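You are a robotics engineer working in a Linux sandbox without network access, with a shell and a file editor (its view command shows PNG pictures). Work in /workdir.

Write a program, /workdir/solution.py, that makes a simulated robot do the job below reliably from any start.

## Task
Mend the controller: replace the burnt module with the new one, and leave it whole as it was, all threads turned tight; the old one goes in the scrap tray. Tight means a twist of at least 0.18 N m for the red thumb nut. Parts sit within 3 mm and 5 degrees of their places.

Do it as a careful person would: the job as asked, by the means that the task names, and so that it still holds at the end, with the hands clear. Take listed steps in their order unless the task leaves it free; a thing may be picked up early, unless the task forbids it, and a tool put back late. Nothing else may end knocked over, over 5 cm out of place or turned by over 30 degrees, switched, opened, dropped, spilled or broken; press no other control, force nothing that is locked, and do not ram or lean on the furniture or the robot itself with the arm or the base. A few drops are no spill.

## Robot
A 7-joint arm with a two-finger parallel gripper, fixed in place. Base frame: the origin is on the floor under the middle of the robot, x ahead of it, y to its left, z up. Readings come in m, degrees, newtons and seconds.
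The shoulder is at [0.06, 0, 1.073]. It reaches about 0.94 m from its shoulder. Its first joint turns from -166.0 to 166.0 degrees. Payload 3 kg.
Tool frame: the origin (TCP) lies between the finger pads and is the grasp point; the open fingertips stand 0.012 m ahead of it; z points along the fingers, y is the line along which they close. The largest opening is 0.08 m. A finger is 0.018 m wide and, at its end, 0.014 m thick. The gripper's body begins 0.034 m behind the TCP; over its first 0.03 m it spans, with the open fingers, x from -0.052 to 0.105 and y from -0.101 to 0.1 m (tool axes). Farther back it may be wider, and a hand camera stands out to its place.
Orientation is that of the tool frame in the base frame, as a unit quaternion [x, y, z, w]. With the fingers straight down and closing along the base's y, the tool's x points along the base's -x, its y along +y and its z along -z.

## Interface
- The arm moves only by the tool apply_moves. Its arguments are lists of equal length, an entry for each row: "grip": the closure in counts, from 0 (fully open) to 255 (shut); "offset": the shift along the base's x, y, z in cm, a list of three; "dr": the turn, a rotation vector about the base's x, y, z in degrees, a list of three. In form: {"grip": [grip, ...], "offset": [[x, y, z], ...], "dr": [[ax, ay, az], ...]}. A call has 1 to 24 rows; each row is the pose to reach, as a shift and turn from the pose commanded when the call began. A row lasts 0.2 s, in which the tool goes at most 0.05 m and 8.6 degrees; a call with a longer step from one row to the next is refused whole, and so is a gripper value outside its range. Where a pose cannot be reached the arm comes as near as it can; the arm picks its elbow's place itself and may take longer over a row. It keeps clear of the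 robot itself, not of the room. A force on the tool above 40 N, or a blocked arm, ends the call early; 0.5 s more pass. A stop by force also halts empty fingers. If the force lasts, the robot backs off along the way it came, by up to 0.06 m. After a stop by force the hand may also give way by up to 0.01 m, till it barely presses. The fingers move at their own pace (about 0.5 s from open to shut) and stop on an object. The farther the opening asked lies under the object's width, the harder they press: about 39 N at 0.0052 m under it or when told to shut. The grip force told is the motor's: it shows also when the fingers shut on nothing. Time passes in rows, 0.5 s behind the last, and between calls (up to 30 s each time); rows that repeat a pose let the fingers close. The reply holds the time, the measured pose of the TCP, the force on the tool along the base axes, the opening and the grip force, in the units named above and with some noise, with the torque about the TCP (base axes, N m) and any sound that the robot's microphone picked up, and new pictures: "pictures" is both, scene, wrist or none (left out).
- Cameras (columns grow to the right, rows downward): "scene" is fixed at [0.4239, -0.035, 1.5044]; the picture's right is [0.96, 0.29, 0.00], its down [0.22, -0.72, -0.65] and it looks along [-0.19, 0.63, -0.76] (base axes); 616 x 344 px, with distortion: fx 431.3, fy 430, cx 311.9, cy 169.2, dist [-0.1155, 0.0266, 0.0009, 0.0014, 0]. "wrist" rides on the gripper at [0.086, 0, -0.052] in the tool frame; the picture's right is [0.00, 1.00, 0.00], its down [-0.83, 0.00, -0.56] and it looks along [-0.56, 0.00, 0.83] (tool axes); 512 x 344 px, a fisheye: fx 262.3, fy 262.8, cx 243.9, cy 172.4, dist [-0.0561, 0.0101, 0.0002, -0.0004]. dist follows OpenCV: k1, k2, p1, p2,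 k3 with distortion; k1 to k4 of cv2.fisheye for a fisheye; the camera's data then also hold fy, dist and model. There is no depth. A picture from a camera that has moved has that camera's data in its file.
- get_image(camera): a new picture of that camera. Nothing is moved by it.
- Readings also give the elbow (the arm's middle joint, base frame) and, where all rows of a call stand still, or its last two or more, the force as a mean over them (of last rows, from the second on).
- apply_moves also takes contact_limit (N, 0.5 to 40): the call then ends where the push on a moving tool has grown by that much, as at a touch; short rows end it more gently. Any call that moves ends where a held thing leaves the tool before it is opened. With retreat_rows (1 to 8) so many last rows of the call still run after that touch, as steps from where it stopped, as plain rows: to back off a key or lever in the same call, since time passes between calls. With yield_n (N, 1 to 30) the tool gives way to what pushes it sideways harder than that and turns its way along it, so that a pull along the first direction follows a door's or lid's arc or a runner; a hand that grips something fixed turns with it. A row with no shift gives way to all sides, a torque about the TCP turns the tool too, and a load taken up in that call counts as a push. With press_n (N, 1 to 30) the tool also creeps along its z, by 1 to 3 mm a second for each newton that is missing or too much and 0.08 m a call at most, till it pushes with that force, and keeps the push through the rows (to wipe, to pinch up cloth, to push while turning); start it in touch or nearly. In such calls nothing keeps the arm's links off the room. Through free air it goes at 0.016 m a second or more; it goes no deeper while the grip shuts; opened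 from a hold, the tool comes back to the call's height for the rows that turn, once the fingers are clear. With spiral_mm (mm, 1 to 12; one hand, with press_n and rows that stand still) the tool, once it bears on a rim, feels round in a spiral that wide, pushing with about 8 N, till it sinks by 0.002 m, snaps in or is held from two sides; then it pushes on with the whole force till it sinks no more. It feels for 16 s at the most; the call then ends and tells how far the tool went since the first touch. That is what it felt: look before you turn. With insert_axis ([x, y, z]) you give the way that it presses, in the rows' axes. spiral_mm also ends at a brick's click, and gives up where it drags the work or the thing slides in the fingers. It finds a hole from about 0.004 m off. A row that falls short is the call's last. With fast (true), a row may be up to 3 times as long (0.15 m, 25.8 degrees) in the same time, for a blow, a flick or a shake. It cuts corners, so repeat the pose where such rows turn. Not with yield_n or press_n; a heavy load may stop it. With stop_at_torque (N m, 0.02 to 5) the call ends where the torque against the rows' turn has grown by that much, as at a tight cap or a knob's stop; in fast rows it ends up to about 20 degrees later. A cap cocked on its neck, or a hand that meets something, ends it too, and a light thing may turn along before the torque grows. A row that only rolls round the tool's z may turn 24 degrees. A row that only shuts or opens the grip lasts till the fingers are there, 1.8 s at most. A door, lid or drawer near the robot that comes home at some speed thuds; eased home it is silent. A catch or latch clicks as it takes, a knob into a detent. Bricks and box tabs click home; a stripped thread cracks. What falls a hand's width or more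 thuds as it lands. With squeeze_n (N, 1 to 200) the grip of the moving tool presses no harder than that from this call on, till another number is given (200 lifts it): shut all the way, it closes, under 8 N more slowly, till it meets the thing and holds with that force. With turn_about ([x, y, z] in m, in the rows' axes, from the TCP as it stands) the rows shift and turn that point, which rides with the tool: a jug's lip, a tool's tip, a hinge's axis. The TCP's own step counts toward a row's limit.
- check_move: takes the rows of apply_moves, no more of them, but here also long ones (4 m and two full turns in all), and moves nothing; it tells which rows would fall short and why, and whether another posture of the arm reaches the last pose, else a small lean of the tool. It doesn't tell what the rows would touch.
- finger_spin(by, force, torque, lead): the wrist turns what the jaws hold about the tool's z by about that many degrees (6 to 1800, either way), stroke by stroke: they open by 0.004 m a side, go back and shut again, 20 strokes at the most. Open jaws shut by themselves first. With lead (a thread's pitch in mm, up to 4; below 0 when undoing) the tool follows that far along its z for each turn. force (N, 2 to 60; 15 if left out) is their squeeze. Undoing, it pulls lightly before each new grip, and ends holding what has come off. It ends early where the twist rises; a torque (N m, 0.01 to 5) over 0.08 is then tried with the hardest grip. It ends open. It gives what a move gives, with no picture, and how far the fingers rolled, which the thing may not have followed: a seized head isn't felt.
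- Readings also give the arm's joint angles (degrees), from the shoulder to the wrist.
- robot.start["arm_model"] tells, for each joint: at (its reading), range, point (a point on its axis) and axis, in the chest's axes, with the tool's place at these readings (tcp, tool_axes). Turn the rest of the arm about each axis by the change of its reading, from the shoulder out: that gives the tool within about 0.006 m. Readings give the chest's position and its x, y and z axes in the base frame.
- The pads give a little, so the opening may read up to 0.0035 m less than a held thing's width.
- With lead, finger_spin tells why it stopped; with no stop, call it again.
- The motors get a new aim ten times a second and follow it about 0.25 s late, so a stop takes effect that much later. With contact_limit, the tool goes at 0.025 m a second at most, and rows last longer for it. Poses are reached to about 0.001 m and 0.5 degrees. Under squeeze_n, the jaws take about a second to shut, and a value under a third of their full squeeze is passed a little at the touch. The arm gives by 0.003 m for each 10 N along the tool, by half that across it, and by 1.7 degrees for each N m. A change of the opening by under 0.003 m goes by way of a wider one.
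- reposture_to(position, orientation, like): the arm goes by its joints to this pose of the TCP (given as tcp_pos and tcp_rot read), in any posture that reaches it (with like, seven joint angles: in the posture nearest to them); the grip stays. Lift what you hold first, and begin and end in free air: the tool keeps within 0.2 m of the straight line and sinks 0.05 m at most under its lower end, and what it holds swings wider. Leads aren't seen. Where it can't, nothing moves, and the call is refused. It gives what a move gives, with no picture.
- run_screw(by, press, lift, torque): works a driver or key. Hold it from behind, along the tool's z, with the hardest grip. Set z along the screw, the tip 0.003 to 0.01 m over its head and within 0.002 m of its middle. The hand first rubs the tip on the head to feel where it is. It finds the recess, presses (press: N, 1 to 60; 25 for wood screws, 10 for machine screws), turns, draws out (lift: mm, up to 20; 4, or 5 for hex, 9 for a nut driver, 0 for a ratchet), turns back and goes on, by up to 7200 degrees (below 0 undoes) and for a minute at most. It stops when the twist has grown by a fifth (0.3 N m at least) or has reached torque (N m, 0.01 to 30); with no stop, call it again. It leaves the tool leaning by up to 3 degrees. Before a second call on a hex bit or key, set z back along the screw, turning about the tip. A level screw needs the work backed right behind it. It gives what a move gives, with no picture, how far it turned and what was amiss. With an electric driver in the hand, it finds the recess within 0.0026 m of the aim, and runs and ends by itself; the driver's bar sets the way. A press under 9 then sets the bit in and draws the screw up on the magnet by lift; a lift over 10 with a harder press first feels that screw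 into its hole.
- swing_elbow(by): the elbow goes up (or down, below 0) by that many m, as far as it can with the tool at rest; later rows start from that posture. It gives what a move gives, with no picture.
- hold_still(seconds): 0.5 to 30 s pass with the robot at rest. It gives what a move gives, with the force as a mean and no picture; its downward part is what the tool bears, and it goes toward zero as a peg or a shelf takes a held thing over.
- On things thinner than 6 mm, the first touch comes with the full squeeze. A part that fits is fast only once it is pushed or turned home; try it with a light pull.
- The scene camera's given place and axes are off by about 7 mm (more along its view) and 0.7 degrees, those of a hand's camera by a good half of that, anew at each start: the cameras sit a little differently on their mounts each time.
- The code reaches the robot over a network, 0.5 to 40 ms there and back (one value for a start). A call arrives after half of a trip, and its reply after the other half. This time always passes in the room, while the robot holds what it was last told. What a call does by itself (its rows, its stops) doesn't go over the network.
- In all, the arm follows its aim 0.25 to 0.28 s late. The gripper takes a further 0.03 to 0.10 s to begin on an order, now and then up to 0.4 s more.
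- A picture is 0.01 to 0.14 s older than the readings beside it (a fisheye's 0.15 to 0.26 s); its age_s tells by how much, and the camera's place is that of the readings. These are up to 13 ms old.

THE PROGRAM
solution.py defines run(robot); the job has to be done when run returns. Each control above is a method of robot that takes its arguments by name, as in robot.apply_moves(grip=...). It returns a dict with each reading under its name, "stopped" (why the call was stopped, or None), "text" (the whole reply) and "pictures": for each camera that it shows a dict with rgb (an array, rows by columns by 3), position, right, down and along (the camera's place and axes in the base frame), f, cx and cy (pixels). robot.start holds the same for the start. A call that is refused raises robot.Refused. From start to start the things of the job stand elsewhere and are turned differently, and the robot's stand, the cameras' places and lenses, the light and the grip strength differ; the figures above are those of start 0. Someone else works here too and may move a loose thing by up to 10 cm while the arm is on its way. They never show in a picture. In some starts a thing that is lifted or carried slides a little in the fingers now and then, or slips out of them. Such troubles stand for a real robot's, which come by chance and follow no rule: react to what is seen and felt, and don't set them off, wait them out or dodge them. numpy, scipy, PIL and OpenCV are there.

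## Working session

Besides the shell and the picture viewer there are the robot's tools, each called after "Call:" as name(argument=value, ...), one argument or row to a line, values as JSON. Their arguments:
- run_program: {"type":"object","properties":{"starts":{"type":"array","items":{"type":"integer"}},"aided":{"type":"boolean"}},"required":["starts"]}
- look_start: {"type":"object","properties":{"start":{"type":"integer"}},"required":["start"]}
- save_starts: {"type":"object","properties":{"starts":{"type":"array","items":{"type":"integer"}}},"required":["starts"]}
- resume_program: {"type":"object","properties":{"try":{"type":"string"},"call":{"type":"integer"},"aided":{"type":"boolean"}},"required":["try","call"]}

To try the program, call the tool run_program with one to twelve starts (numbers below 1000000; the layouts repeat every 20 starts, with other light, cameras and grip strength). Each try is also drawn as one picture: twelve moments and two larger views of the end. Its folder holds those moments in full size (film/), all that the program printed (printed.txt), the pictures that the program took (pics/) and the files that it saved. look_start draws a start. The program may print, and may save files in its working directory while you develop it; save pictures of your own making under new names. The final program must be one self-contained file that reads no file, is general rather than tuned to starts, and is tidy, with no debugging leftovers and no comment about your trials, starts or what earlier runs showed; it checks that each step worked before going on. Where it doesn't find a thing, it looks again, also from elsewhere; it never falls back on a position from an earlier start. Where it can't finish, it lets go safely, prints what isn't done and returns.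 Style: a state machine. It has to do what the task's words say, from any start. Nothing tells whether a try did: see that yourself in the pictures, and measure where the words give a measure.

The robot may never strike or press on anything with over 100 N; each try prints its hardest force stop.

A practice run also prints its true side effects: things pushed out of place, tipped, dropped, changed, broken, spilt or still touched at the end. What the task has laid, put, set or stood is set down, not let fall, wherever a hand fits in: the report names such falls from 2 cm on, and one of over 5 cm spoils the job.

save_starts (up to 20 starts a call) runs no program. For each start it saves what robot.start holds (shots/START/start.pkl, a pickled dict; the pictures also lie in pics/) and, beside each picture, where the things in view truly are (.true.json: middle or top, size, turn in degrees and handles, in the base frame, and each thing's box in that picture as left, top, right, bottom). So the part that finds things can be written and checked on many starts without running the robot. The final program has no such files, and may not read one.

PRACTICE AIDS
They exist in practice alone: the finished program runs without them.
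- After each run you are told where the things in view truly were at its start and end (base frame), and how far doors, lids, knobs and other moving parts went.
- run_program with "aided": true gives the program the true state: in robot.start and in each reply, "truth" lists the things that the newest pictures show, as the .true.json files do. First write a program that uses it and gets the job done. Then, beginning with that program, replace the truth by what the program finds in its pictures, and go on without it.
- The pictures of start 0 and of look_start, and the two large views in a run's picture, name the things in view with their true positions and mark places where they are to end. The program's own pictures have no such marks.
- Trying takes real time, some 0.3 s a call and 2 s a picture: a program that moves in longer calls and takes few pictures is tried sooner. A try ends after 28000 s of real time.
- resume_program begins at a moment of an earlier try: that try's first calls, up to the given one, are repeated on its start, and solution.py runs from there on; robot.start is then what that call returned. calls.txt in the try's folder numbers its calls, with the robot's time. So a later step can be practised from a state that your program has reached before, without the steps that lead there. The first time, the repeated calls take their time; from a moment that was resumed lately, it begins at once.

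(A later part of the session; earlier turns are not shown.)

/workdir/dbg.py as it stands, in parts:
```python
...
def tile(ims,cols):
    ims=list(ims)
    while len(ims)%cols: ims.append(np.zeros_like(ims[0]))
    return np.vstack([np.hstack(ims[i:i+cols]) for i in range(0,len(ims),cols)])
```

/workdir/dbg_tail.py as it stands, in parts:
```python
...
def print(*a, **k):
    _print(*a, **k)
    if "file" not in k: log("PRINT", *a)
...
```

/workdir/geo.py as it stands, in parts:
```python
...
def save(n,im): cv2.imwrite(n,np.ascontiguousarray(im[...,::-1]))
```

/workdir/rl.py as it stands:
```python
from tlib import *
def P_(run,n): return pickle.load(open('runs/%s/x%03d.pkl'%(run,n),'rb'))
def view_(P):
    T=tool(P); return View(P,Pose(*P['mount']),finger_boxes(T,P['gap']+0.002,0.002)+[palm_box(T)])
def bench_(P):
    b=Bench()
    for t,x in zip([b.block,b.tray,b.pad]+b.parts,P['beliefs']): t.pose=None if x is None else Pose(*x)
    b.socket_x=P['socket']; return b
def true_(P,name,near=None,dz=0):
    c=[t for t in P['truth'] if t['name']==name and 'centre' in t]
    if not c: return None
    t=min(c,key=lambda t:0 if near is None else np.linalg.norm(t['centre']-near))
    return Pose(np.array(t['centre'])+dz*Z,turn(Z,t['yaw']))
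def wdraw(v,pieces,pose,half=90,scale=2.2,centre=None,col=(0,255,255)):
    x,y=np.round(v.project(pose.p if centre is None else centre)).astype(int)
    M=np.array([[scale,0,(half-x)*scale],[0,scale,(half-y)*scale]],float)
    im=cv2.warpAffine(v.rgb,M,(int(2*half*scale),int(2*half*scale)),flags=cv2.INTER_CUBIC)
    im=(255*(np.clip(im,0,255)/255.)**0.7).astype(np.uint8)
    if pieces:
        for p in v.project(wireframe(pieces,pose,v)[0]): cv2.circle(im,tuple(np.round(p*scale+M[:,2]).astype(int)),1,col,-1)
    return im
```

Call:
run_program(
  starts=[2010,2111,2213,2314,2418,2519,2602,2704,2805,2912,3000,3108],
  aided=true,
)

```text
start 2010: the program ran to its end; ended at 1182 s after 333 calls; force stops 0; side effects: none; picture: runs/011_start2010/film.png
truly, at the start (base frame, m): power module middle [0.357, 0.598, 0.799], turned -45.0 degrees; new module middle [0.191, 0.697, 0.754], turned 106.0 degrees; power module middle [0.428, 0.527, 0.799], turned -45.0 degrees; clamp bar middle [0.392, 0.562, 0.81], turned -45.0 degrees; red thumb nut middle [0.323, 0.631, 0.822], turned -45.0 degrees; red thumb nut middle [0.462, 0.493, 0.822], turned -45.0 degrees; burnt module middle [0.392, 0.562, 0.799], turned -45.0 degrees; scrap tray top [0.405, 0.377, 0.744], turned -37.0 degrees; scrap tray middle [0.405, 0.377, 0.752], turned -37.0 degrees
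truly, at the end (base frame, m): power module middle [0.357, 0.598, 0.799], turned -45.0 degrees; new module middle [0.392, 0.563, 0.799], turned -45.0 degrees; power module middle [0.427, 0.527, 0.799], turned -45.0 degrees; clamp bar middle [0.392, 0.563, 0.81], turned -46.0 degrees; red thumb nut middle [0.323, 0.632, 0.822], turned 92.0 degrees; red thumb nut middle [0.461, 0.493, 0.822], turned 102.0 degrees; burnt module middle [0.402, 0.377, 0.758], turned -52.0 degrees; scrap tray top [0.406, 0.377, 0.744], turned -37.0 degrees; heater controller block middle [0.392, 0.562, 0.782], turned -45.0 degrees; scrap tray middle [0.406, 0.377, 0.752], turned -37.0 degrees; pink foam pad middle [0.184, 0.594, 0.746], turned -42.0 degrees; leaflet middle [0.564, 0.773, 0.873], turned -54.0 degrees; orange plug middle [0.148, 0.808, 0.746], turned -45.0 degrees; orange lead middle [0.057, 0.75, 0.743]
Done: the new module is in, both nuts are tight and the burnt module is in the tray.

start 2111: the program ran to its end; ended at 1099 s after 320 calls; force stops 0; side effects: none; picture: runs/011_start2111/film.png
truly, at the start (base frame, m): power module middle [0.357, 0.598, 0.799], turned -45.0 degrees; new module middle [0.245, 0.532, 0.754], turned -42.0 degrees; power module middle [0.428, 0.527, 0.799], turned -45.0 degrees; clamp bar middle [0.392, 0.562, 0.81], turned -45.0 degrees; red thumb nut middle [0.323, 0.631, 0.822], turned -45.0 degrees; red thumb nut middle [0.462, 0.493, 0.822], turned -45.0 degrees; burnt module middle [0.392, 0.562, 0.799], turned -45.0 degrees; scrap tray top [0.37, 0.381, 0.744], turned -62.0 degrees; pink foam pad middle [0.184, 0.594, 0.746], turned -42.0 degrees
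truly, at the end (base frame, m): power module middle [0.356, 0.597, 0.799], turned -45.0 degrees; new module middle [0.392, 0.561, 0.799], turned -45.0 degrees; power module middle [0.427, 0.526, 0.799], turned -45.0 degrees; clamp bar middle [0.392, 0.562, 0.81], turned -45.0 degrees; red thumb nut middle [0.322, 0.631, 0.822], turned 78.0 degrees; red thumb nut middle [0.461, 0.493, 0.822], turned 110.0 degrees; burnt module middle [0.37, 0.379, 0.758], turned -48.0 degrees; scrap tray top [0.37, 0.381, 0.744], turned -62.0 degrees; heater controller block middle [0.391, 0.562, 0.782], turned -45.0 degrees; scrap tray middle [0.37, 0.381, 0.752], turned -62.0 degrees; pink foam pad middle [0.184, 0.594, 0.746], turned -42.0 degrees; leaflet middle [0.529, 0.765, 0.873], turned -34.0 degrees; orange plug middle [0.148, 0.808, 0.746], turned -45.0 degrees; orange lead middle [0.057, 0.75, 0.743]
Done: the new module is in, both nuts are tight and the burnt module is in the tray.

start 2213: the program ran to its end; ended at 1212 s after 358 calls; force stops 0; side effects: none; picture: runs/011_start2213/film.png
truly, at the start (base frame, m): power module middle [0.575, 0.07, 0.799], turned -90.0 degrees; new module middle [0.465, 0.265, 0.754], turned 114.0 degrees; power module middle [0.575, -0.03, 0.799], turned -90.0 degrees; clamp bar middle [0.575, 0.02, 0.81], turned -90.0 degrees; red thumb nut middle [0.575, 0.118, 0.822], turned -90.0 degrees; red thumb nut middle [0.575, -0.078, 0.822], turned -90.0 degrees; burnt module middle [0.575, 0.02, 0.799], turned -90.0 degrees; scrap tray top [0.437, -0.02, 0.744], turned -81.0 degrees; orange lead middle [0.471, 0.39, 0.743]; black lead middle [0.467, 0.488, 0.743]; orange plug middle [0.576, 0.414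, 0.746], turned -90.0 degrees; orange plug middle [0.576, 0.366, 0.746], turned -90.0 degrees; black plug middle [0.572, 0.464, 0.746], turned -90.0 degrees; black plug middle [0.572, 0.512, 0.746], turned -90.0 degrees; pink foam pad middle [0.45, 0.19, 0.746], turned -87.0 degrees; yellow plug middle [0.576, 0.561, 0.746], turned -90.0 degrees
truly, at the end (base frame, m): power module middle [0.574, 0.07, 0.799], turned -90.0 degrees; new module middle [0.574, 0.02, 0.799], turned -90.0 degrees; power module middle [0.574, -0.03, 0.799], turned -90.0 degrees; clamp bar middle [0.575, 0.021, 0.81], turned -90.0 degrees; red thumb nut middle [0.574, 0.118, 0.822], turned 85.0 degrees; red thumb nut middle [0.575, -0.078, 0.822], turned -126.0 degrees; burnt module middle [0.436, -0.021, 0.758], turned -95.0 degrees; scrap tray top [0.437, -0.02, 0.744], turned -81.0 degrees; heater controller block middle [0.574, 0.02, 0.782], turned -90.0 degrees; scrap tray middle [0.437, -0.02, 0.752], turned -81.0 degrees; pink foam pad middle [0.45, 0.19, 0.746], turned -87.0 degrees; leaflet middle [0.823, 0.03, 0.873], turned -89.0 degrees; orange plug middle [0.576, 0.366, 0.746], turned -90.0 degrees; orange lead middle [0.471, 0.39, 0.743]
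Done: the new module is in, both nuts are tight and the burnt module is in the tray.

start 2314: the program ran to its end; ended at 1149 s after 339 calls; force stops 0; side effects: none; picture: runs/011_start2314/film.png
truly, at the start (base frame, m): power module middle [0.392, 0.562, 0.799], turned -45.0 degrees; new module middle [0.267, 0.61, 0.754], turned 140.0 degrees; power module middle [0.463, 0.491, 0.799], turned -45.0 degrees; clamp bar middle [0.428, 0.527, 0.81], turned -45.0 degrees; red thumb nut middle [0.359, 0.596, 0.822], turned -45.0 degrees; red thumb nut middle [0.497, 0.457, 0.822], turned -45.0 degrees; burnt module middle [0.428, 0.527, 0.799], turned -45.0 degrees; scrap tray top [0.474, 0.324, 0.744], turned -49.0 degrees; pink foam pad middle [0.219, 0.559, 0.746], turned -42.0 degrees
truly, at the end (base frame, m): power module middle [0.391, 0.562, 0.799], turned -45.0 degrees; new module middle [0.426, 0.527, 0.799], turned -45.0 degrees; power module middle [0.461, 0.492, 0.799], turned -45.0 degrees; clamp bar middle [0.426, 0.527, 0.81], turned -45.0 degrees; red thumb nut middle [0.357, 0.596, 0.822], turned 105.0 degrees; red thumb nut middle [0.495, 0.458, 0.822], turned 101.0 degrees; burnt module middle [0.473, 0.324, 0.758], turned -49.0 degrees; scrap tray top [0.474, 0.324, 0.744], turned -49.0 degrees; heater controller block middle [0.426, 0.527, 0.782], turned -45.0 degrees; pink foam pad middle [0.219, 0.559, 0.746], turned -42.0 degrees; scrap tray middle [0.474, 0.324, 0.752], turned -49.0 degrees; leaflet middle [0.531, 0.695, 0.873], turned -40.0 degrees; orange plug middle [0.184, 0.772, 0.746], turned -45.0 degrees; orange lead middle [0.092, 0.715, 0.743]
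Done: the new module is in, both nuts are tight and the burnt module is in the tray.

start 2418: the program ran to its end; ended at 1115 s after 341 calls; force stops 0; side effects: none; picture: runs/011_start2418/film.png
truly, at the start (base frame, m): power module middle [0.463, 0.491, 0.799], turned -45.0 degrees; new module middle [0.346, 0.549, 0.754], turned -152.0 degrees; power module middle [0.534, 0.421, 0.799], turned -45.0 degrees; clamp bar middle [0.499, 0.456, 0.81], turned -45.0 degrees; red thumb nut middle [0.429, 0.525, 0.822], turned -45.0 degrees; red thumb nut middle [0.568, 0.387, 0.822], turned -45.0 degrees; burnt module middle [0.499, 0.456, 0.799], turned -45.0 degrees; scrap tray top [0.416, 0.331, 0.744], turned 133.0 degrees; scrap tray middle [0.416, 0.331, 0.752], turned 133.0 degrees
truly, at the end (base frame, m): power module middle [0.464, 0.489, 0.799], turned -45.0 degrees; new module middle [0.499, 0.454, 0.799], turned -45.0 degrees; power module middle [0.534, 0.418, 0.799], turned -45.0 degrees; clamp bar middle [0.499, 0.454, 0.81], turned -45.0 degrees; red thumb nut middle [0.429, 0.523, 0.822], turned 113.0 degrees; red thumb nut middle [0.568, 0.384, 0.822], turned 107.0 degrees; burnt module middle [0.419, 0.328, 0.758], turned -50.0 degrees; scrap tray top [0.416, 0.331, 0.744], turned 133.0 degrees; heater controller block middle [0.499, 0.454, 0.782], turned -45.0 degrees; scrap tray middle [0.416, 0.331, 0.752], turned 133.0 degrees; pink foam pad middle [0.29, 0.488, 0.746], turned -42.0 degrees; leaflet middle [0.628, 0.642, 0.873], turned -49.0 degrees; orange plug middle [0.255, 0.701, 0.746], turned -45.0 degrees; orange lead middle [0.163, 0.644, 0.743]
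Done: the new module is in, both nuts are tight and the burnt module is in the tray.

start 2519: the program ran to its end; ended at 1203 s after 496 calls; force stops 0; side effects: none; picture: runs/011_start2519/film.png
truly, at the start (base frame, m): power module middle [0.322, 0.633, 0.799], turned -45.0 degrees; new module middle [0.185, 0.699, 0.754], turned 36.0 degrees; power module middle [0.392, 0.562, 0.799], turned -45.0 degrees; clamp bar middle [0.357, 0.598, 0.81], turned -45.0 degrees; red thumb nut middle [0.288, 0.667, 0.822], turned -45.0 degrees; red thumb nut middle [0.426, 0.528, 0.822], turned -45.0 degrees; burnt module middle [0.357, 0.598, 0.799], turned -45.0 degrees; scrap tray top [0.367, 0.39, 0.744], turned -40.0 degrees; heater controller block middle [0.357, 0.598, 0.782], turned -45.0 degrees; scrap tray middle [0.367, 0.39, 0.752], turned -40.0 degrees; pink foam pad middle [0.148, 0.629, 0.746], turned -42.0 degrees; leaflet middle [0.512, 0.814, 0.873], turned -44.0 degrees
truly, at the end (base frame, m): power module middle [0.321, 0.633, 0.799], turned -45.0 degrees; new module middle [0.267, 0.808, 0.753], turned -129.0 degrees; power module middle [0.391, 0.562, 0.799], turned -45.0 degrees; clamp bar middle [0.332, 0.573, 0.805], turned -45.0 degrees; red thumb nut middle [0.261, 0.642, 0.792], turned 128.0 degrees; red thumb nut middle [0.398, 0.502, 0.792], turned 146.0 degrees; burnt module middle [0.367, 0.388, 0.758], turned -40.0 degrees; scrap tray top [0.367, 0.39, 0.744], turned -40.0 degrees; orange lead middle [0.022, 0.785, 0.743]; orange plug middle [0.113, 0.843, 0.746], turned -45.0 degrees; orange plug middle [0.079, 0.877, 0.746], turned -45.0 degrees; black plug middle [0.041, 0.909, 0.746], turned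 -45.0 degrees; black lead middle [-0.05, 0.852, 0.743]; black plug middle [0.007, 0.943, 0.746], turned -45.0 degrees; pink foam pad middle [0.148, 0.629, 0.746], turned -42.0 degrees; yellow plug middle [-0.025, 0.981, 0.746], turned -45.0 degrees
Could not fit the new module this time: the new module is no longer where it was.
Could not fit the new module this time: the new module slipped out of the fingers.
Could not find a thing this time: the new module was not found.
Could not find a thing this time: the new module was not found.
Could not find a thing this time: the new module was not found.
Could not find a thing this time: the new module was not found.
Could not find a thing this time: the new module was not found.
Not finished. The step that is due: look over the bench.

start 2602: the program ran to its end; ended at 1218 s after 388 calls; force stops 0; side effects: none; picture: runs/011_start2602/film.png
truly, at the start (base frame, m): power module middle [0.428, 0.598, 0.799], turned -45.0 degrees; new module middle [0.308, 0.678, 0.754], turned 158.0 degrees; power module middle [0.499, 0.527, 0.799], turned -45.0 degrees; clamp bar middle [0.463, 0.562, 0.81], turned -45.0 degrees; red thumb nut middle [0.394, 0.631, 0.822], turned -45.0 degrees; red thumb nut middle [0.532, 0.493, 0.822], turned -45.0 degrees; burnt module middle [0.463, 0.562, 0.799], turned -45.0 degrees; scrap tray top [0.477, 0.352, 0.744], turned -68.0 degrees; scrap tray middle [0.477, 0.352, 0.752], turned -68.0 degrees; heater controller block middle [0.463, 0.562, 0.782], turned -45.0 degrees
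truly, at the end (base frame, m): power module middle [0.425, 0.596, 0.799], turned -45.0 degrees; new module middle [0.46, 0.56, 0.799], turned -44.0 degrees; power module middle [0.496, 0.525, 0.799], turned -45.0 degrees; clamp bar middle [0.46, 0.561, 0.81], turned 135.0 degrees; red thumb nut middle [0.391, 0.63, 0.822], turned 95.0 degrees; red thumb nut middle [0.53, 0.491, 0.822], turned 109.0 degrees; burnt module middle [0.476, 0.35, 0.758], turned -38.0 degrees; scrap tray top [0.477, 0.352, 0.744], turned -68.0 degrees; heater controller block middle [0.46, 0.561, 0.782], turned -45.0 degrees; scrap tray middle [0.477, 0.352, 0.752], turned -68.0 degrees; pink foam pad middle [0.255, 0.594, 0.746], turned -42.0 degrees; leaflet middle [0.606, 0.732, 0.873], turned -35.0 degrees; orange plug middle [0.219, 0.808, 0.746], turned -45.0 degrees; orange lead middle [0.128, 0.75, 0.743]
Done: the new module is in, both nuts are tight and the burnt module is in the tray.

start 2704: the program ran to its end; ended at 1303 s after 447 calls; force stops 0; side effects: none; picture: runs/011_start2704/film.png
truly, at the start (base frame, m): power module middle [0.43, 0.625, 0.799], turned 0.0 degrees; new module middle [0.341, 0.514, 0.766], turned -176.0 degrees; power module middle [0.53, 0.625, 0.799], turned 0.0 degrees; clamp bar middle [0.48, 0.625, 0.81], turned 0.0 degrees; red thumb nut middle [0.382, 0.625, 0.822], turned 0.0 degrees; red thumb nut middle [0.578, 0.625, 0.822], turned 0.0 degrees; burnt module middle [0.48, 0.625, 0.799], turned 0.0 degrees; scrap tray top [0.543, 0.484, 0.744], turned -114.0 degrees; pink foam pad middle [0.309, 0.529, 0.746], turned 5.0 degrees; scrap tray middle [0.543, 0.484, 0.752], turned -114.0 degrees; heater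 controller block middle [0.48, 0.625, 0.782], turned 0.0 degrees
truly, at the end (base frame, m): power module middle [0.43, 0.618, 0.799], turned -4.0 degrees; new module middle [0.48, 0.615, 0.799], turned -4.0 degrees; power module middle [0.53, 0.611, 0.799], turned -4.0 degrees; clamp bar middle [0.48, 0.614, 0.81], turned -4.0 degrees; red thumb nut middle [0.382, 0.621, 0.822], turned 137.0 degrees; red thumb nut middle [0.578, 0.607, 0.822], turned -69.0 degrees; burnt module middle [0.542, 0.482, 0.758], turned 6.0 degrees; scrap tray top [0.543, 0.484, 0.744], turned -114.0 degrees; heater controller block middle [0.48, 0.614, 0.782], turned -4.0 degrees; scrap tray middle [0.543, 0.484, 0.752], turned -114.0 degrees; pink foam pad middle [0.309, 0.528, 0.746], turned 5.0 degrees; leaflet middle [0.457, 0.858, 0.873], turned -7.0 degrees; orange plug middle [0.134, 0.626, 0.746], turned 0.0 degrees; orange lead middle [0.11, 0.521, 0.743]
Done: the new module is in, both nuts are tight and the burnt module is in the tray.

start 2805: the program ran to its end; ended at 1259 s after 409 calls; force stops 0; side effects: none; picture: runs/011_start2805/film.png
truly, at the start (base frame, m): power module middle [0.322, 0.633, 0.799], turned -45.0 degrees; new module middle [0.195, 0.744, 0.754], turned -159.0 degrees; power module middle [0.392, 0.562, 0.799], turned -45.0 degrees; clamp bar middle [0.357, 0.598, 0.81], turned -45.0 degrees; red thumb nut middle [0.288, 0.667, 0.822], turned -45.0 degrees; red thumb nut middle [0.426, 0.528, 0.822], turned -45.0 degrees; burnt module middle [0.357, 0.598, 0.799], turned -45.0 degrees; scrap tray top [0.334, 0.444, 0.744], turned -53.0 degrees; scrap tray middle [0.334, 0.444, 0.752], turned -53.0 degrees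; heater controller block middle [0.357, 0.598, 0.782], turned -45.0 degrees
truly, at the end (base frame, m): power module middle [0.322, 0.632, 0.799], turned -45.0 degrees; new module middle [0.357, 0.597, 0.799], turned -45.0 degrees; power module middle [0.392, 0.561, 0.799], turned -45.0 degrees; clamp bar middle [0.357, 0.597, 0.81], turned -45.0 degrees; red thumb nut middle [0.288, 0.666, 0.822], turned 109.0 degrees; red thumb nut middle [0.426, 0.527, 0.822], turned 95.0 degrees; burnt module middle [0.334, 0.441, 0.758], turned -38.0 degrees; scrap tray top [0.334, 0.444, 0.744], turned -53.0 degrees; heater controller block middle [0.357, 0.596, 0.782], turned -45.0 degrees; scrap tray middle [0.334, 0.444, 0.752], turned -53.0 degrees; pink foam pad middle [0.148, 0.629, 0.746], turned -42.0 degrees; leaflet middle [0.538, 0.8, 0.873], turned -39.0 degrees; orange plug middle [0.113, 0.843, 0.746], turned -45.0 degrees; orange lead middle [0.022, 0.785, 0.743]
Could not fit the new module this time: the new module is no longer where it was.
Done: the new module is in, both nuts are tight and the burnt module is in the tray.

start 2912: the program ran to its end; ended at 819 s after 299 calls; force stops 0; side effects: none; picture: runs/011_start2912/film.png
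truly, at the start (base frame, m): power module middle [0.675, 0.35, 0.799], turned -45.0 degrees; new module middle [0.603, 0.466, 0.754], turned 178.0 degrees; power module middle [0.746, 0.279, 0.799], turned -45.0 degrees; clamp bar middle [0.711, 0.315, 0.81], turned -45.0 degrees; red thumb nut middle [0.641, 0.384, 0.822], turned -45.0 degrees; red thumb nut middle [0.78, 0.245, 0.822], turned -45.0 degrees; burnt module middle [0.711, 0.315, 0.799], turned -45.0 degrees; scrap tray top [0.578, 0.238, 0.744], turned -68.0 degrees; orange lead middle [0.375, 0.503, 0.743]; pink foam pad middle [0.502, 0.346, 0.746], turned -42.0 degrees; black lead middle [0.303, 0.569, 0.743]; orange plug middle [0.467, 0.56, 0.746], turned -45.0 degrees; orange plug middle [0.433, 0.594, 0.746], turned -45.0 degrees; scrap tray middle [0.578, 0.238, 0.752], turned -68.0 degrees; black plug middle [0.395, 0.626, 0.746], turned -45.0 degrees
truly, at the end (base frame, m): power module middle [0.674, 0.35, 0.799], turned -45.0 degrees; new module middle [0.603, 0.466, 0.754], turned 178.0 degrees; power module middle [0.745, 0.28, 0.799], turned -45.0 degrees; clamp bar middle [0.684, 0.291, 0.805], turned 135.0 degrees; red thumb nut middle [0.617, 0.359, 0.792], turned 110.0 degrees; red thumb nut middle [0.755, 0.222, 0.792], turned -43.0 degrees; burnt module middle [0.58, 0.238, 0.758], turned -37.0 degrees; scrap tray top [0.578, 0.238, 0.744], turned -68.0 degrees; pink foam pad middle [0.502, 0.346, 0.746], turned -42.0 degrees; scrap tray middle [0.578, 0.238, 0.752], turned -68.0 degrees; heater controller block middle [0.709, 0.315, 0.782], turned -45.0 degrees; orange lead middle [0.375, 0.503, 0.743]; orange plug middle [0.467, 0.56, 0.746], turned -45.0 degrees;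 leaflet middle [0.789, 0.483, 0.873], turned -44.0 degrees; orange plug middle [0.433, 0.594, 0.746], turned -45.0 degrees
Could not fit the new module this time: there is no room to grip the new module.
Could not fit the new module this time: there is no room to grip the new module.
Could not fit the new module this time: there is no room to grip the new module.
Could not fit the new module this time: there is no room to grip the new module.
Could not fit the new module this time: there is no room to grip the new module.
Could not fit the new module this time: there is no room to grip the new module.
Could not fit the new module this time: there is no room to grip the new module.
Not finished. The step that is due: look over the bench.

start 3000: the program ran to its end; ended at 1203 s after 352 calls; force stops 0; side effects: none; picture: runs/011_start3000/film.png
truly, at the start (base frame, m): power module middle [0.392, 0.562, 0.799], turned -45.0 degrees; new module middle [0.276, 0.613, 0.754], turned 85.0 degrees; power module middle [0.463, 0.491, 0.799], turned -45.0 degrees; clamp bar middle [0.428, 0.527, 0.81], turned -45.0 degrees; red thumb nut middle [0.359, 0.596, 0.822], turned -45.0 degrees; red thumb nut middle [0.497, 0.457, 0.822], turned -45.0 degrees; burnt module middle [0.428, 0.527, 0.799], turned -45.0 degrees; scrap tray top [0.41, 0.353, 0.744], turned -65.0 degrees; orange lead middle [0.092, 0.715, 0.743]; pink foam pad middle [0.219, 0.559, 0.746], turned -42.0 degrees; black lead middle [0.02, 0.781, 0.743]
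truly, at the end (base frame, m): power module middle [0.391, 0.562, 0.799], turned -45.0 degrees; new module middle [0.426, 0.527, 0.799], turned -45.0 degrees; power module middle [0.462, 0.491, 0.799], turned -45.0 degrees; clamp bar middle [0.427, 0.526, 0.81], turned 135.0 degrees; red thumb nut middle [0.357, 0.596, 0.822], turned -67.0 degrees; red thumb nut middle [0.496, 0.457, 0.822], turned 79.0 degrees; burnt module middle [0.41, 0.352, 0.758], turned -51.0 degrees; scrap tray top [0.41, 0.353, 0.744], turned -65.0 degrees; heater controller block middle [0.426, 0.526, 0.782], turned -45.0 degrees; scrap tray middle [0.41, 0.353, 0.752], turned -65.0 degrees; pink foam pad middle [0.219, 0.559, 0.746], turned -42.0 degrees; leaflet middle [0.502, 0.71, 0.873], turned -43.0 degrees; orange plug middle [0.184, 0.772, 0.746], turned -45.0 degrees; orange lead middle [0.092, 0.715, 0.743]
Done: the new module is in, both nuts are tight and the burnt module is in the tray.

start 3108: the program ran to its end; ended at 1159 s after 380 calls; force stops 0; side effects: none; picture: runs/011_start3108/film.png
truly, at the start (base frame, m): power module middle [0.23, 0.725, 0.799], turned 0.0 degrees; new module middle [0.182, 0.529, 0.754], turned -155.0 degrees; power module middle [0.33, 0.725, 0.799], turned 0.0 degrees; clamp bar middle [0.28, 0.725, 0.81], turned 0.0 degrees; red thumb nut middle [0.182, 0.725, 0.822], turned 0.0 degrees; red thumb nut middle [0.378, 0.725, 0.822], turned 0.0 degrees; burnt module middle [0.28, 0.725, 0.799], turned 0.0 degrees; scrap tray top [0.332, 0.593, 0.744], turned -82.0 degrees; scrap tray middle [0.332, 0.593, 0.752], turned -82.0 degrees; pink foam pad middle [0.11, 0.6, 0.746], turned 3.0 degrees; heater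 controller block middle [0.28, 0.725, 0.782], turned 0.0 degrees
truly, at the end (base frame, m): power module middle [0.229, 0.722, 0.799], turned -1.0 degrees; new module middle [0.278, 0.722, 0.799], turned 0.0 degrees; power module middle [0.329, 0.721, 0.799], turned -1.0 degrees; clamp bar middle [0.279, 0.723, 0.81], turned -1.0 degrees; red thumb nut middle [0.181, 0.723, 0.822], turned 131.0 degrees; red thumb nut middle [0.377, 0.721, 0.822], turned 157.0 degrees; burnt module middle [0.333, 0.591, 0.758], turned -6.0 degrees; scrap tray top [0.332, 0.593, 0.744], turned -82.0 degrees; heater controller block middle [0.279, 0.722, 0.782], turned -1.0 degrees; scrap tray middle [0.332, 0.593, 0.752], turned -82.0 degrees; pink foam pad middle [0.11, 0.6, 0.746], turned 3.0 degrees; leaflet middle [0.294, 0.951, 0.873], turned -6.0 degrees; orange plug middle [-0.066, 0.726, 0.746], turned 0.0 degrees; orange lead middle [-0.09, 0.621, 0.743]
Done: the new module is in, both nuts are tight and the burnt module is in the tray.
```

```bash
cd /workdir && awk '/STATE.*FIT_MODULE/{c++} c>=2' runs/011_start2519/log.txt | cut -c1-250 | head -90
```

```text
STATE t=619 FIT_MODULE new module
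      apply t=620 [-205.4   43.9   58.3] yaw -139.9 lean 0.3 F [0.2, -0.8, 0.7] gap 35.4/0 q7 -174  
      pic 72
      apply t=625 [-205.4   43.9   57.2] yaw 80.2 lean 0.1 F [0.4, 1.1, 0.6] gap 35.4/0 q7 -37  
      pic 73
      apply t=628 [-204.9   44.3   57.2] yaw 0.1 lean 0.0 F [0.8, 0.0, -0.7] gap 35.4/0 q7 41  
      pic 74
    recognise 1.08 new module at [-207.5   47.8  -32.9] yaw 96.3 tilt 0.0 ERR [-0.6 -0.3 -0.7] dyaw 0.4 true tilt 0 (3 views, 0.1s)
    tabs 0.73
  inspect True new module at [-207.5   47.8  -32.9] yaw 96.3 tilt 0.0 ERR [-0.6 -0.3 -0.7] dyaw 0.4 true tilt 0
  grasp new module Site (array([-207.2,   47.9,  -23.9]), 'yaw 96 lean 3 open 0.035 room 6.1') 0.2s
      apply t=632 [-206.8   46.    21. ] yaw 96.5 lean 2.8 F [-0.2, 0.4, 0.0] gap 35.4/0 q7 -54  
      apply t=633 [-206.9   45.9   21. ] yaw 96.5 lean 2.8 F [0.1, -0.9, -0.1] gap 35.4/0 q7 -54  
      pic 75
    refit 1.00 [25.3 35.  16.5] [0.2 0.5 0. ] -0.14
      apply t=635 [-205.9   47.5   -4.2] yaw 96.5 lean 2.8 F [0.0, 0.7, 0.9] gap 35.4/0 q7 -55 {'contact_limit': 6} 
      apply t=637 [-207.1   47.9  -23.7] yaw 96.5 lean 2.8 F [-0.3, 0.2, 0.2] gap 35.4/0 q7 -56 {'contact_limit': 6} 
      apply t=638 [-207.    47.8  -23.7] yaw 96.5 lean 2.8 F [-0.5, 0.0, 0.4] gap 25.3/33 q7 -56  
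      pic 76
    in hand 0.54 shift [ 1.3  0.3 -1. ] pitch -1.0 new module at [-206.2   47.7  -32. ] yaw 96.5 tilt 1.0 ERR [0.1 0.3 0.3] dyaw 0.6 true tilt 0
      apply t=641 [-207.5   47.7    0.3] yaw 96.5 lean 2.8 F [0.2, 0.0, -0.1] gap 25.3/33 q7 -56 {'contact_limit': 12} 
      pic 77
    in hand 0.56 shift [-0.  -0.  -0.3] pitch 2.0 new module at [-206.8   47.5   -7.7] yaw 96.5 tilt 1.0 ERR [ 0.2 -0.6  0.5] dyaw 0.6 true tilt 0
    hold [-0.1 -0.   9.2] new module at [-208.1   47.6   -8.9] yaw 96.5 tilt 0.0 ERR [-1.1 -0.5 -0.7] dyaw 0.6 true tilt 0
      apply t=644 [-184.9   44.8   87.4] yaw 86.9 lean 2.3 F [2.7, 0.1, 1.2] gap 0.1/23 q7 -43  stopped in row 9: the held thing left the tool; the commanded pose is now the measured one
PRINT Could not fit the new module this time: the new module slipped out of the fingers.
STATE t=644 SURVEY_BENCH None
      apply t=648 [ 167.6 -155.4  174.1] yaw 0.4 lean 4.3 F [-0.2, 0.2, -0.1] gap 0.1/23 q7 4  
      pic 78
      apply t=650 [ -3.1 -54.3 175.5] yaw 0.4 lean 4.3 F [-0.2, -0.1, -0.6] gap 0.1/22 q7 33  
      pic 79
      apply t=652 [-173.3 -153.3  174.7] yaw 0.4 lean 4.3 F [0.0, 0.5, 0.6] gap 0.1/23 q7 51  
      pic 80
    refit 0.91 [230.3 100.3   0.2] [0.3 0.1 0.1] 0.03
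    recognise 0.70 scrap tray at [ 153.4 -140.6  -32.8] yaw 5.3 tilt 0.0 ERR [-1.1 -1.4 -0.6] dyaw 0.4 true tilt 0 (3 views, 0.2s)
    recognise 0.40 scrap tray at [ 183.5 -137.9  -32.8] yaw -175.0 tilt 0.0 ERR [29.   1.2 -0.6] dyaw -179.9 true tilt 0 (3 views, 0.2s)
    recognise 0.27 scrap tray at [-385.4  -44.9  -32.7] yaw -84.9 tilt 0.0 ERR [-539.9   94.3   -0.5] dyaw -89.8 true tilt 0 (3 views, 0.2s)
    recognise 0.29 scrap tray at [-434.6  -32.5  -32.7] yaw 88.6 tilt 0.0 ERR [-589.1  106.7   -0.5] dyaw 83.7 true tilt 0 (3 views, 0.2s)
    recognise 0.83 foam pad at [-169.8 -124.5  -38.6] yaw 3.1 tilt 0.0 ERR [-0.4 -0.  -0.4] dyaw 0.2 true tilt 0 (3 views, 0.0s)
    recognise 0.25 foam pad at [-407.2  308.   -39. ] yaw 93.4 tilt 0.0 ERR [-237.9  432.5   -0.8] dyaw 90.5 true tilt 0 (3 views, 0.2s)
    recognise 0.38 foam pad at [-180.  -260.3  -39. ] yaw 89.8 tilt 0.0 ERR [ -10.6 -135.9   -0.8] dyaw 86.9 true tilt 0 (3 views, 0.2s)
    recognise 0.47 foam pad at [-160.6 -260.3  -39. ] yaw 89.8 tilt 0.0 ERR [   8.7 -135.9   -0.8] dyaw 86.9 true tilt 0 (3 views, 0.2s)
    recognise 0.47 foam pad at [ 149.8 -260.9  -39. ] yaw 90.3 tilt 0.0 ERR [ 319.2 -136.5   -0.8] dyaw 87.4 true tilt 0 (3 views, 0.2s)
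    recognise 0.30 foam pad at [-204.2 -260.4  -39. ] yaw -179.9 tilt 0.0 ERR [ -34.8 -136.    -0.8] dyaw 177.2 true tilt 0 (3 views, 0.1s)
    recognise 0.38 foam pad at [ 177.9 -260.8  -39. ] yaw 179.8 tilt 0.0 ERR [ 347.2 -136.3   -0.8] dyaw 176.9 true tilt 0 (3 views, 0.2s)
    recognise 0.27 foam pad at [-240.5 -260.6  -39. ] yaw 90.6 tilt 0.0 ERR [ -71.2 -136.1   -0.8] dyaw 87.7 true tilt 0 (3 views, 0.2s)
STATE t=652 FIND_THING new module
      apply t=658 [-188.6   43.2  167.7] yaw 0.4 lean 0.2 F [-1.3, 0.0, 0.4] gap 0.1/22 q7 40  
      pic 81
      apply t=661 [-189.    42.6  167.7] yaw 80.4 lean 0.2 F [-0.4, 0.7, 0.2] gap 0.1/23 q7 -38  
      pic 82
      apply t=666 [-188.5   42.9  167.4] yaw -139.9 lean 0.4 F [1.2, -0.3, 0.2] gap 0.1/22 q7 -174  
      pic 83
    recognise 0.00 new module at [-187.2   43.8   83.7] yaw 92.0 tilt 13.7 ERR [ 23.7 -42.6 117. ] dyaw 176.1 true tilt 93 (3 views, 0.8s)
  inspect False new module
      apply t=671 [ 57.6 -93.  172. ] yaw 68.4 lean 2.8 F [-0.5, -0.6, 0.7] gap 0.1/23 q7 -39  
      apply t=674 [ 167.6 -153.9  173.9] yaw 0.3 lean 4.2 F [-0.2, -0.6, 0.7] gap 0.1/22 q7 4  
      pic 84
      apply t=676 [ -2.1 -54.3 175.2] yaw 0.3 lean 4.2 F [-0.3, -0.1, 1.2] gap 0.1/22 q7 34  
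      pic 85
      apply t=678 [-173.4 -154.6  173.5] yaw 0.3 lean 4.2 F [-0.8, 0.9, -0.5] gap 0.1/23 q7 53  
      pic 86
    recognise 0.69 new module at [-211.5   80.6  -30. ] yaw -143.7 tilt 87.8 ERR [ 0.2 -7.8  1.2] dyaw -59.6 true tilt 93 (3 views, 0.3s)
    recognise 0.00 new module at [49.9 -1.  12.6] yaw 179.9 tilt 0.0 ERR [261.2 -87.3  45.9] dyaw -96.0 true tilt 93 (3 views, 0.3s)
      apply t=683 [-194.8   46.4   98.7] yaw 0.4 lean 0.3 F [1.3, -0.2, 0.4] gap 0.1/23 q7 41  
      pic 87
      apply t=687 [-195.3   46.8   59.7] yaw 80.3 lean 0.4 F [-0.8, 0.1, -0.2] gap 0.1/23 q7 -36  
      pic 88
      apply t=691 [-195.4   46.5   99. ] yaw -155.0 lean 0.5 F [0.8, 0.4, 0.8] gap 0.1/22 q7 -158  
      apply t=692 [-195.2   47.    99.3] yaw -139.9 lean 0.1 F [-0.3, 0.9, 0.1] gap 0.1/22 q7 -174  
      pic 89
    recognise 0.55 new module at [-210.8   81.2  -28.2] yaw -72.5 tilt 74.9 ERR [ 0.8 -7.1  3.5] dyaw 11.6 true tilt 93 (3 views, 0.6s)
  inspect False new module
      apply t=698 [ 47.1  -2.9 102.1] yaw 80.3 lean 0.1 F [0.2, 0.5, -0.5] gap 0.1/23 q7 -44  
      pic 90
      apply t=701 [ 47.   -3.1 102.1] yaw 0.4 lean 0.2 F [-0.4, -0.2, -0.2] gap 0.1/22 q7 29  
      pic 91
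      apply t=704 [ 47.   -3.1 102. ] yaw -79.8 lean 0.2 F [0.5, 0.7, 0.7] gap 0.1/23 q7 102  
      pic 92
    refit 0.97 [230.3 100.3   0.2] [-0.4 -0.1 -0. ] 0.08
    recognise 0.00 new module at [50.9 -0.2 10.8] yaw 179.7 tilt 0.0 ERR [261.8 -86.9  44.1] dyaw -96.1 true tilt 93 (3 views, 0.3s)
  inspect False new module
      apply t=707 [-248.6   -9.   175. ] yaw -59.9 lean 4.1 F [0.4, -0.3, 0.2] gap 0.1/23 q7 102  
      pic 93
      apply t=709 [-92.3   9.5 173.8] yaw -69.4 lean 4.3 F [-0.5, 0.0, -0.3] gap 0.1/23 q7 100  
      pic 94
      apply t=712 [  -2.2 -173.7  174.2] yaw 0.3 lean 4.2 F [0.7, 0.3, -1.2] gap 0.1/22 q7 26  
      pic 95
      apply t=715 [ 86.5  10.2 174.2] yaw 70.3 lean 4.1 F [-0.4, -0.3, 0.5] gap 0.1/23 q7 -44  
      pic 96
```

```bash
cd /workdir && awk '/STATE.*FIT_MODULE/{c++} c==1' runs/011_start2912/log.txt | cut -c1-200 | head -40
```

```text
STATE t=587 FIT_MODULE new module
      apply t=589 [-181.3   32.3   97.9] yaw -79.9 lean 0.3 F [0.0, 0.5, 1.2] gap 34.4/0 q7 74  
      pic 61
      apply t=594 [-181.    31.4  197.3] yaw -0.1 lean 0.0 F [0.5, 0.4, 0.0] gap 34.4/0 q7 -1  
      apply t=596 [-184.6   31.1   57.9] yaw -0.1 lean 0.0 F [-0.6, -0.5, 1.0] gap 34.4/0 q7 1  
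      pic 62
      apply t=600 [-182.1   30.9   96.3] yaw 80.2 lean 0.3 F [-0.4, -0.3, 0.2] gap 34.4/0 q7 -73  
      pic 63
    recognise 0.96 new module at [-181.6   31.8  -32.7] yaw -136.9 tilt 0.0 ERR [ 0.8 -0.4  0.4] dyaw 0.3 true tilt 0 (3 views, 0.1s)
    tabs 0.50
  inspect True new module at [-181.6   31.8  -32.7] yaw -136.9 tilt 0.0 ERR [ 0.8 -0.4  0.4] dyaw 0.3 true tilt 0
  grasp new module Site None 0.3s
      apply t=604 [ 169.2 -154.7  175.4] yaw 0.0 lean 4.3 F [-0.6, -0.3, -0.3] gap 34.4/0 q7 -34  
      pic 64
      apply t=606 [ -3.2 -55.5 175.8] yaw 0.0 lean 4.3 F [0.0, 0.8, -0.1] gap 34.4/0 q7 -16  
      pic 65
      apply t=608 [-172.3 -153.2  175.6] yaw 0.0 lean 4.3 F [-0.1, 0.0, 0.6] gap 34.4/0 q7 -5  
      pic 66
  grasp new module Rest None 0.8s
PRINT Could not fit the new module this time: there is no room to grip the new module.
STATE t=608 SURVEY_BENCH None
      apply t=613 [ 169.1 -153.8  173.7] yaw 0.0 lean 4.3 F [1.0, -0.7, 0.2] gap 34.4/0 q7 -34  
      pic 67
      apply t=615 [ -1.8 -54.1 174. ] yaw 0.0 lean 4.3 F [-1.0, -0.2, 1.6] gap 34.4/0 q7 -16  
      pic 68
      apply t=618 [-169.3 -154.8  173.7] yaw 0.0 lean 4.3 F [-0.8, 0.0, 0.3] gap 34.4/0 q7 -5  
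      pic 69
    refit 0.80 [230.3 100.3   0.2] [-0.2  0.1  0. ] -0.11
    recognise 0.60 scrap tray at [ -39.2 -148.3  -32.9] yaw 156.5 tilt 0.0 ERR [-0.4 -1.   0.2] dyaw 179.5 true tilt 0 (3 views, 0.2s)
    recognise 0.27 scrap tray at [-385.9  -44.3  -32.7] yaw -88.1 tilt 0.0 ERR [-347.1  102.9    0.4] dyaw -65.1 true tilt 0 (3 views, 0.2s)
    recognise 0.27 scrap tray at [-435.4  -32.4  -32.7] yaw 88.2 tilt 0.0 ERR [-396.6  114.8    0.4] dyaw 111.2 true tilt 0 (3 views, 0.4s)
    recognise 0.82 foam pad at [-169.  -125.   -38.5] yaw 3.3 tilt 0.0 ERR [-0.1 -0.4  0.6] dyaw 0.3 true tilt 0 (3 views, 0.0s)
    recognise 0.40 foam pad at [-171.4 -261.   -39. ] yaw 90.1 tilt 0.0 ERR [  -2.4 -136.5    0.1] dyaw 87.1 true tilt 0 (3 views, 0.2s)
    recognise 0.42 foam pad at [ 163.1 -260.5  -39. ] yaw 90.4 tilt 0.0 ERR [ 332.  -135.9    0.1] dyaw 87.4 true tilt 0 (3 views, 0.2s)
    recognise 0.30 foam pad at [ 211.2 -260.9  -39. ] yaw 179.3 tilt 0.0 ERR [ 380.1 -136.3    0.1] dyaw 176.3 true tilt 0 (3 views, 0.2s)
    recognise 0.27 foam pad at [-238.7 -261.3  -39. ] yaw 90.3 tilt 0.0 ERR [ -69.7 -136.7    0.1] dyaw 87.3 true tilt 0 (3 views, 0.1s)
    recognise 0.24 foam pad at [-383.8  -22.2  -38.9] yaw -177.2 tilt 0.0 ERR [-214.9  102.4    0.2] dyaw 179.8 true tilt 0 (3 views, 0.2s)
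    recognise 0.33 foam pad at [-429.4  -15.9  -39. ] yaw 78.4 tilt 0.0 ERR [-260.5  108.6    0.2] dyaw 75.4 true tilt 0 (3 views, 0.2s)
    recognise 0.43 foam pad at [-127.1 -261.1  -39. ] yaw 0.1 tilt 0.0 ERR [  41.8 -136.6    0.1] dyaw -2.9 true tilt 0 (3 views, 0.2s)
```

```bash
cd /workdir && cat > w5.py <<'EOF'
from rl import *
ims=[P_('011_start2912',n)['rgb'] for n in (61,62,63,66)]+[P_('011_start2519',n)['rgb'] for n in (81,86,87,88,89)]
save('v/a.png',tile([(255*(i/255.)**0.75).astype(np.uint8) for i in ims],3))
P=P_('011_start2912',62)
for t in P['truth']: print({k:v for k,v in t.items() if k not in('box',)})
EOF
python w5.py | cut -c1-230
```

```text
{'name': 'power module', 'centre': [0.674, 0.35, 0.799], 'size': [0.028, 0.042, 0.028], 'yaw': -45.0, 'tilt': 0, 'foot_top_z': [0.785, 0.813]}
{'name': 'new module', 'centre': [0.603, 0.466, 0.754], 'size': [0.028, 0.042, 0.028], 'yaw': 178.0, 'tilt': 0, 'foot_top_z': [0.74, 0.768]}
{'name': 'power module', 'centre': [0.745, 0.28, 0.799], 'size': [0.028, 0.042, 0.028], 'yaw': -45.0, 'tilt': 0, 'foot_top_z': [0.785, 0.813]}
{'name': 'clamp bar', 'centre': [0.684, 0.291, 0.805], 'size': [0.224, 0.016, 0.01], 'yaw': 135.0, 'tilt': 0, 'foot_top_z': [0.8, 0.81]}
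{'name': 'red thumb nut', 'centre': [0.617, 0.359, 0.792], 'size': [0.026, 0.026, 0.015], 'yaw': 110.0, 'tilt': 0, 'foot_top_z': [0.785, 0.8]}
{'name': 'red thumb nut', 'centre': [0.755, 0.222, 0.792], 'size': [0.026, 0.026, 0.015], 'yaw': -43.0, 'tilt': 0, 'foot_top_z': [0.785, 0.8]}
{'name': 'burnt module', 'centre': [0.58, 0.238, 0.758], 'size': [0.028, 0.042, 0.028], 'yaw': -37.0, 'tilt': 0, 'foot_top_z': [0.744, 0.772]}
{'name': 'scrap tray', 'top': [0.578, 0.238, 0.744], 'size': [0.09, 0.075], 'yaw': -68.0}
{'name': 'pink foam pad', 'centre': [0.502, 0.346, 0.746], 'size': [0.07, 0.07, 0.012], 'yaw': -42.0, 'tilt': 0, 'foot_top_z': [0.74, 0.752]}
{'name': 'leaflet', 'centre': [0.789, 0.483, 0.873], 'size': [0.42, 0.193, 0.265], 'yaw': -44.0, 'tilt': 0, 'foot_top_z': [0.74, 1.005]}
{'name': 'orange plug', 'centre': [0.467, 0.56, 0.746], 'size': [0.012, 0.012, 0.056], 'yaw': -45.0, 'tilt': 90, 'foot_top_z': [0.74, 0.752]}
{'name': 'heater controller block', 'centre': [0.709, 0.315, 0.782], 'size': [0.23, 0.1, 0.085], 'yaw': -45.0, 'tilt': 0, 'foot_top_z': [0.74, 0.825]}
{'name': 'orange plug', 'centre': [0.433, 0.594, 0.746], 'size': [0.012, 0.012, 0.056], 'yaw': -45.0, 'tilt': 90, 'foot_top_z': [0.74, 0.752]}
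{'name': 'scrap tray', 'centre': [0.578, 0.238, 0.752], 'size': [0.1, 0.085, 0.025], 'yaw': -68.0, 'tilt': 0, 'foot_top_z': [0.74, 0.765]}
{'name': 'orange lead', 'centre': [0.375, 0.503, 0.743], 'corners': [[0.343, 0.447, 0.742], [0.448, 0.542, 0.746], [0.414, 0.576, 0.746], [0.319, 0.474, 0.742]], 'top_z': 0.746}
{'name': 'black plug', 'centre': [0.395, 0.626, 0.746], 'size': [0.012, 0.012, 0.056], 'yaw': -45.0, 'tilt': 90, 'foot_top_z': [0.74, 0.752]}
```

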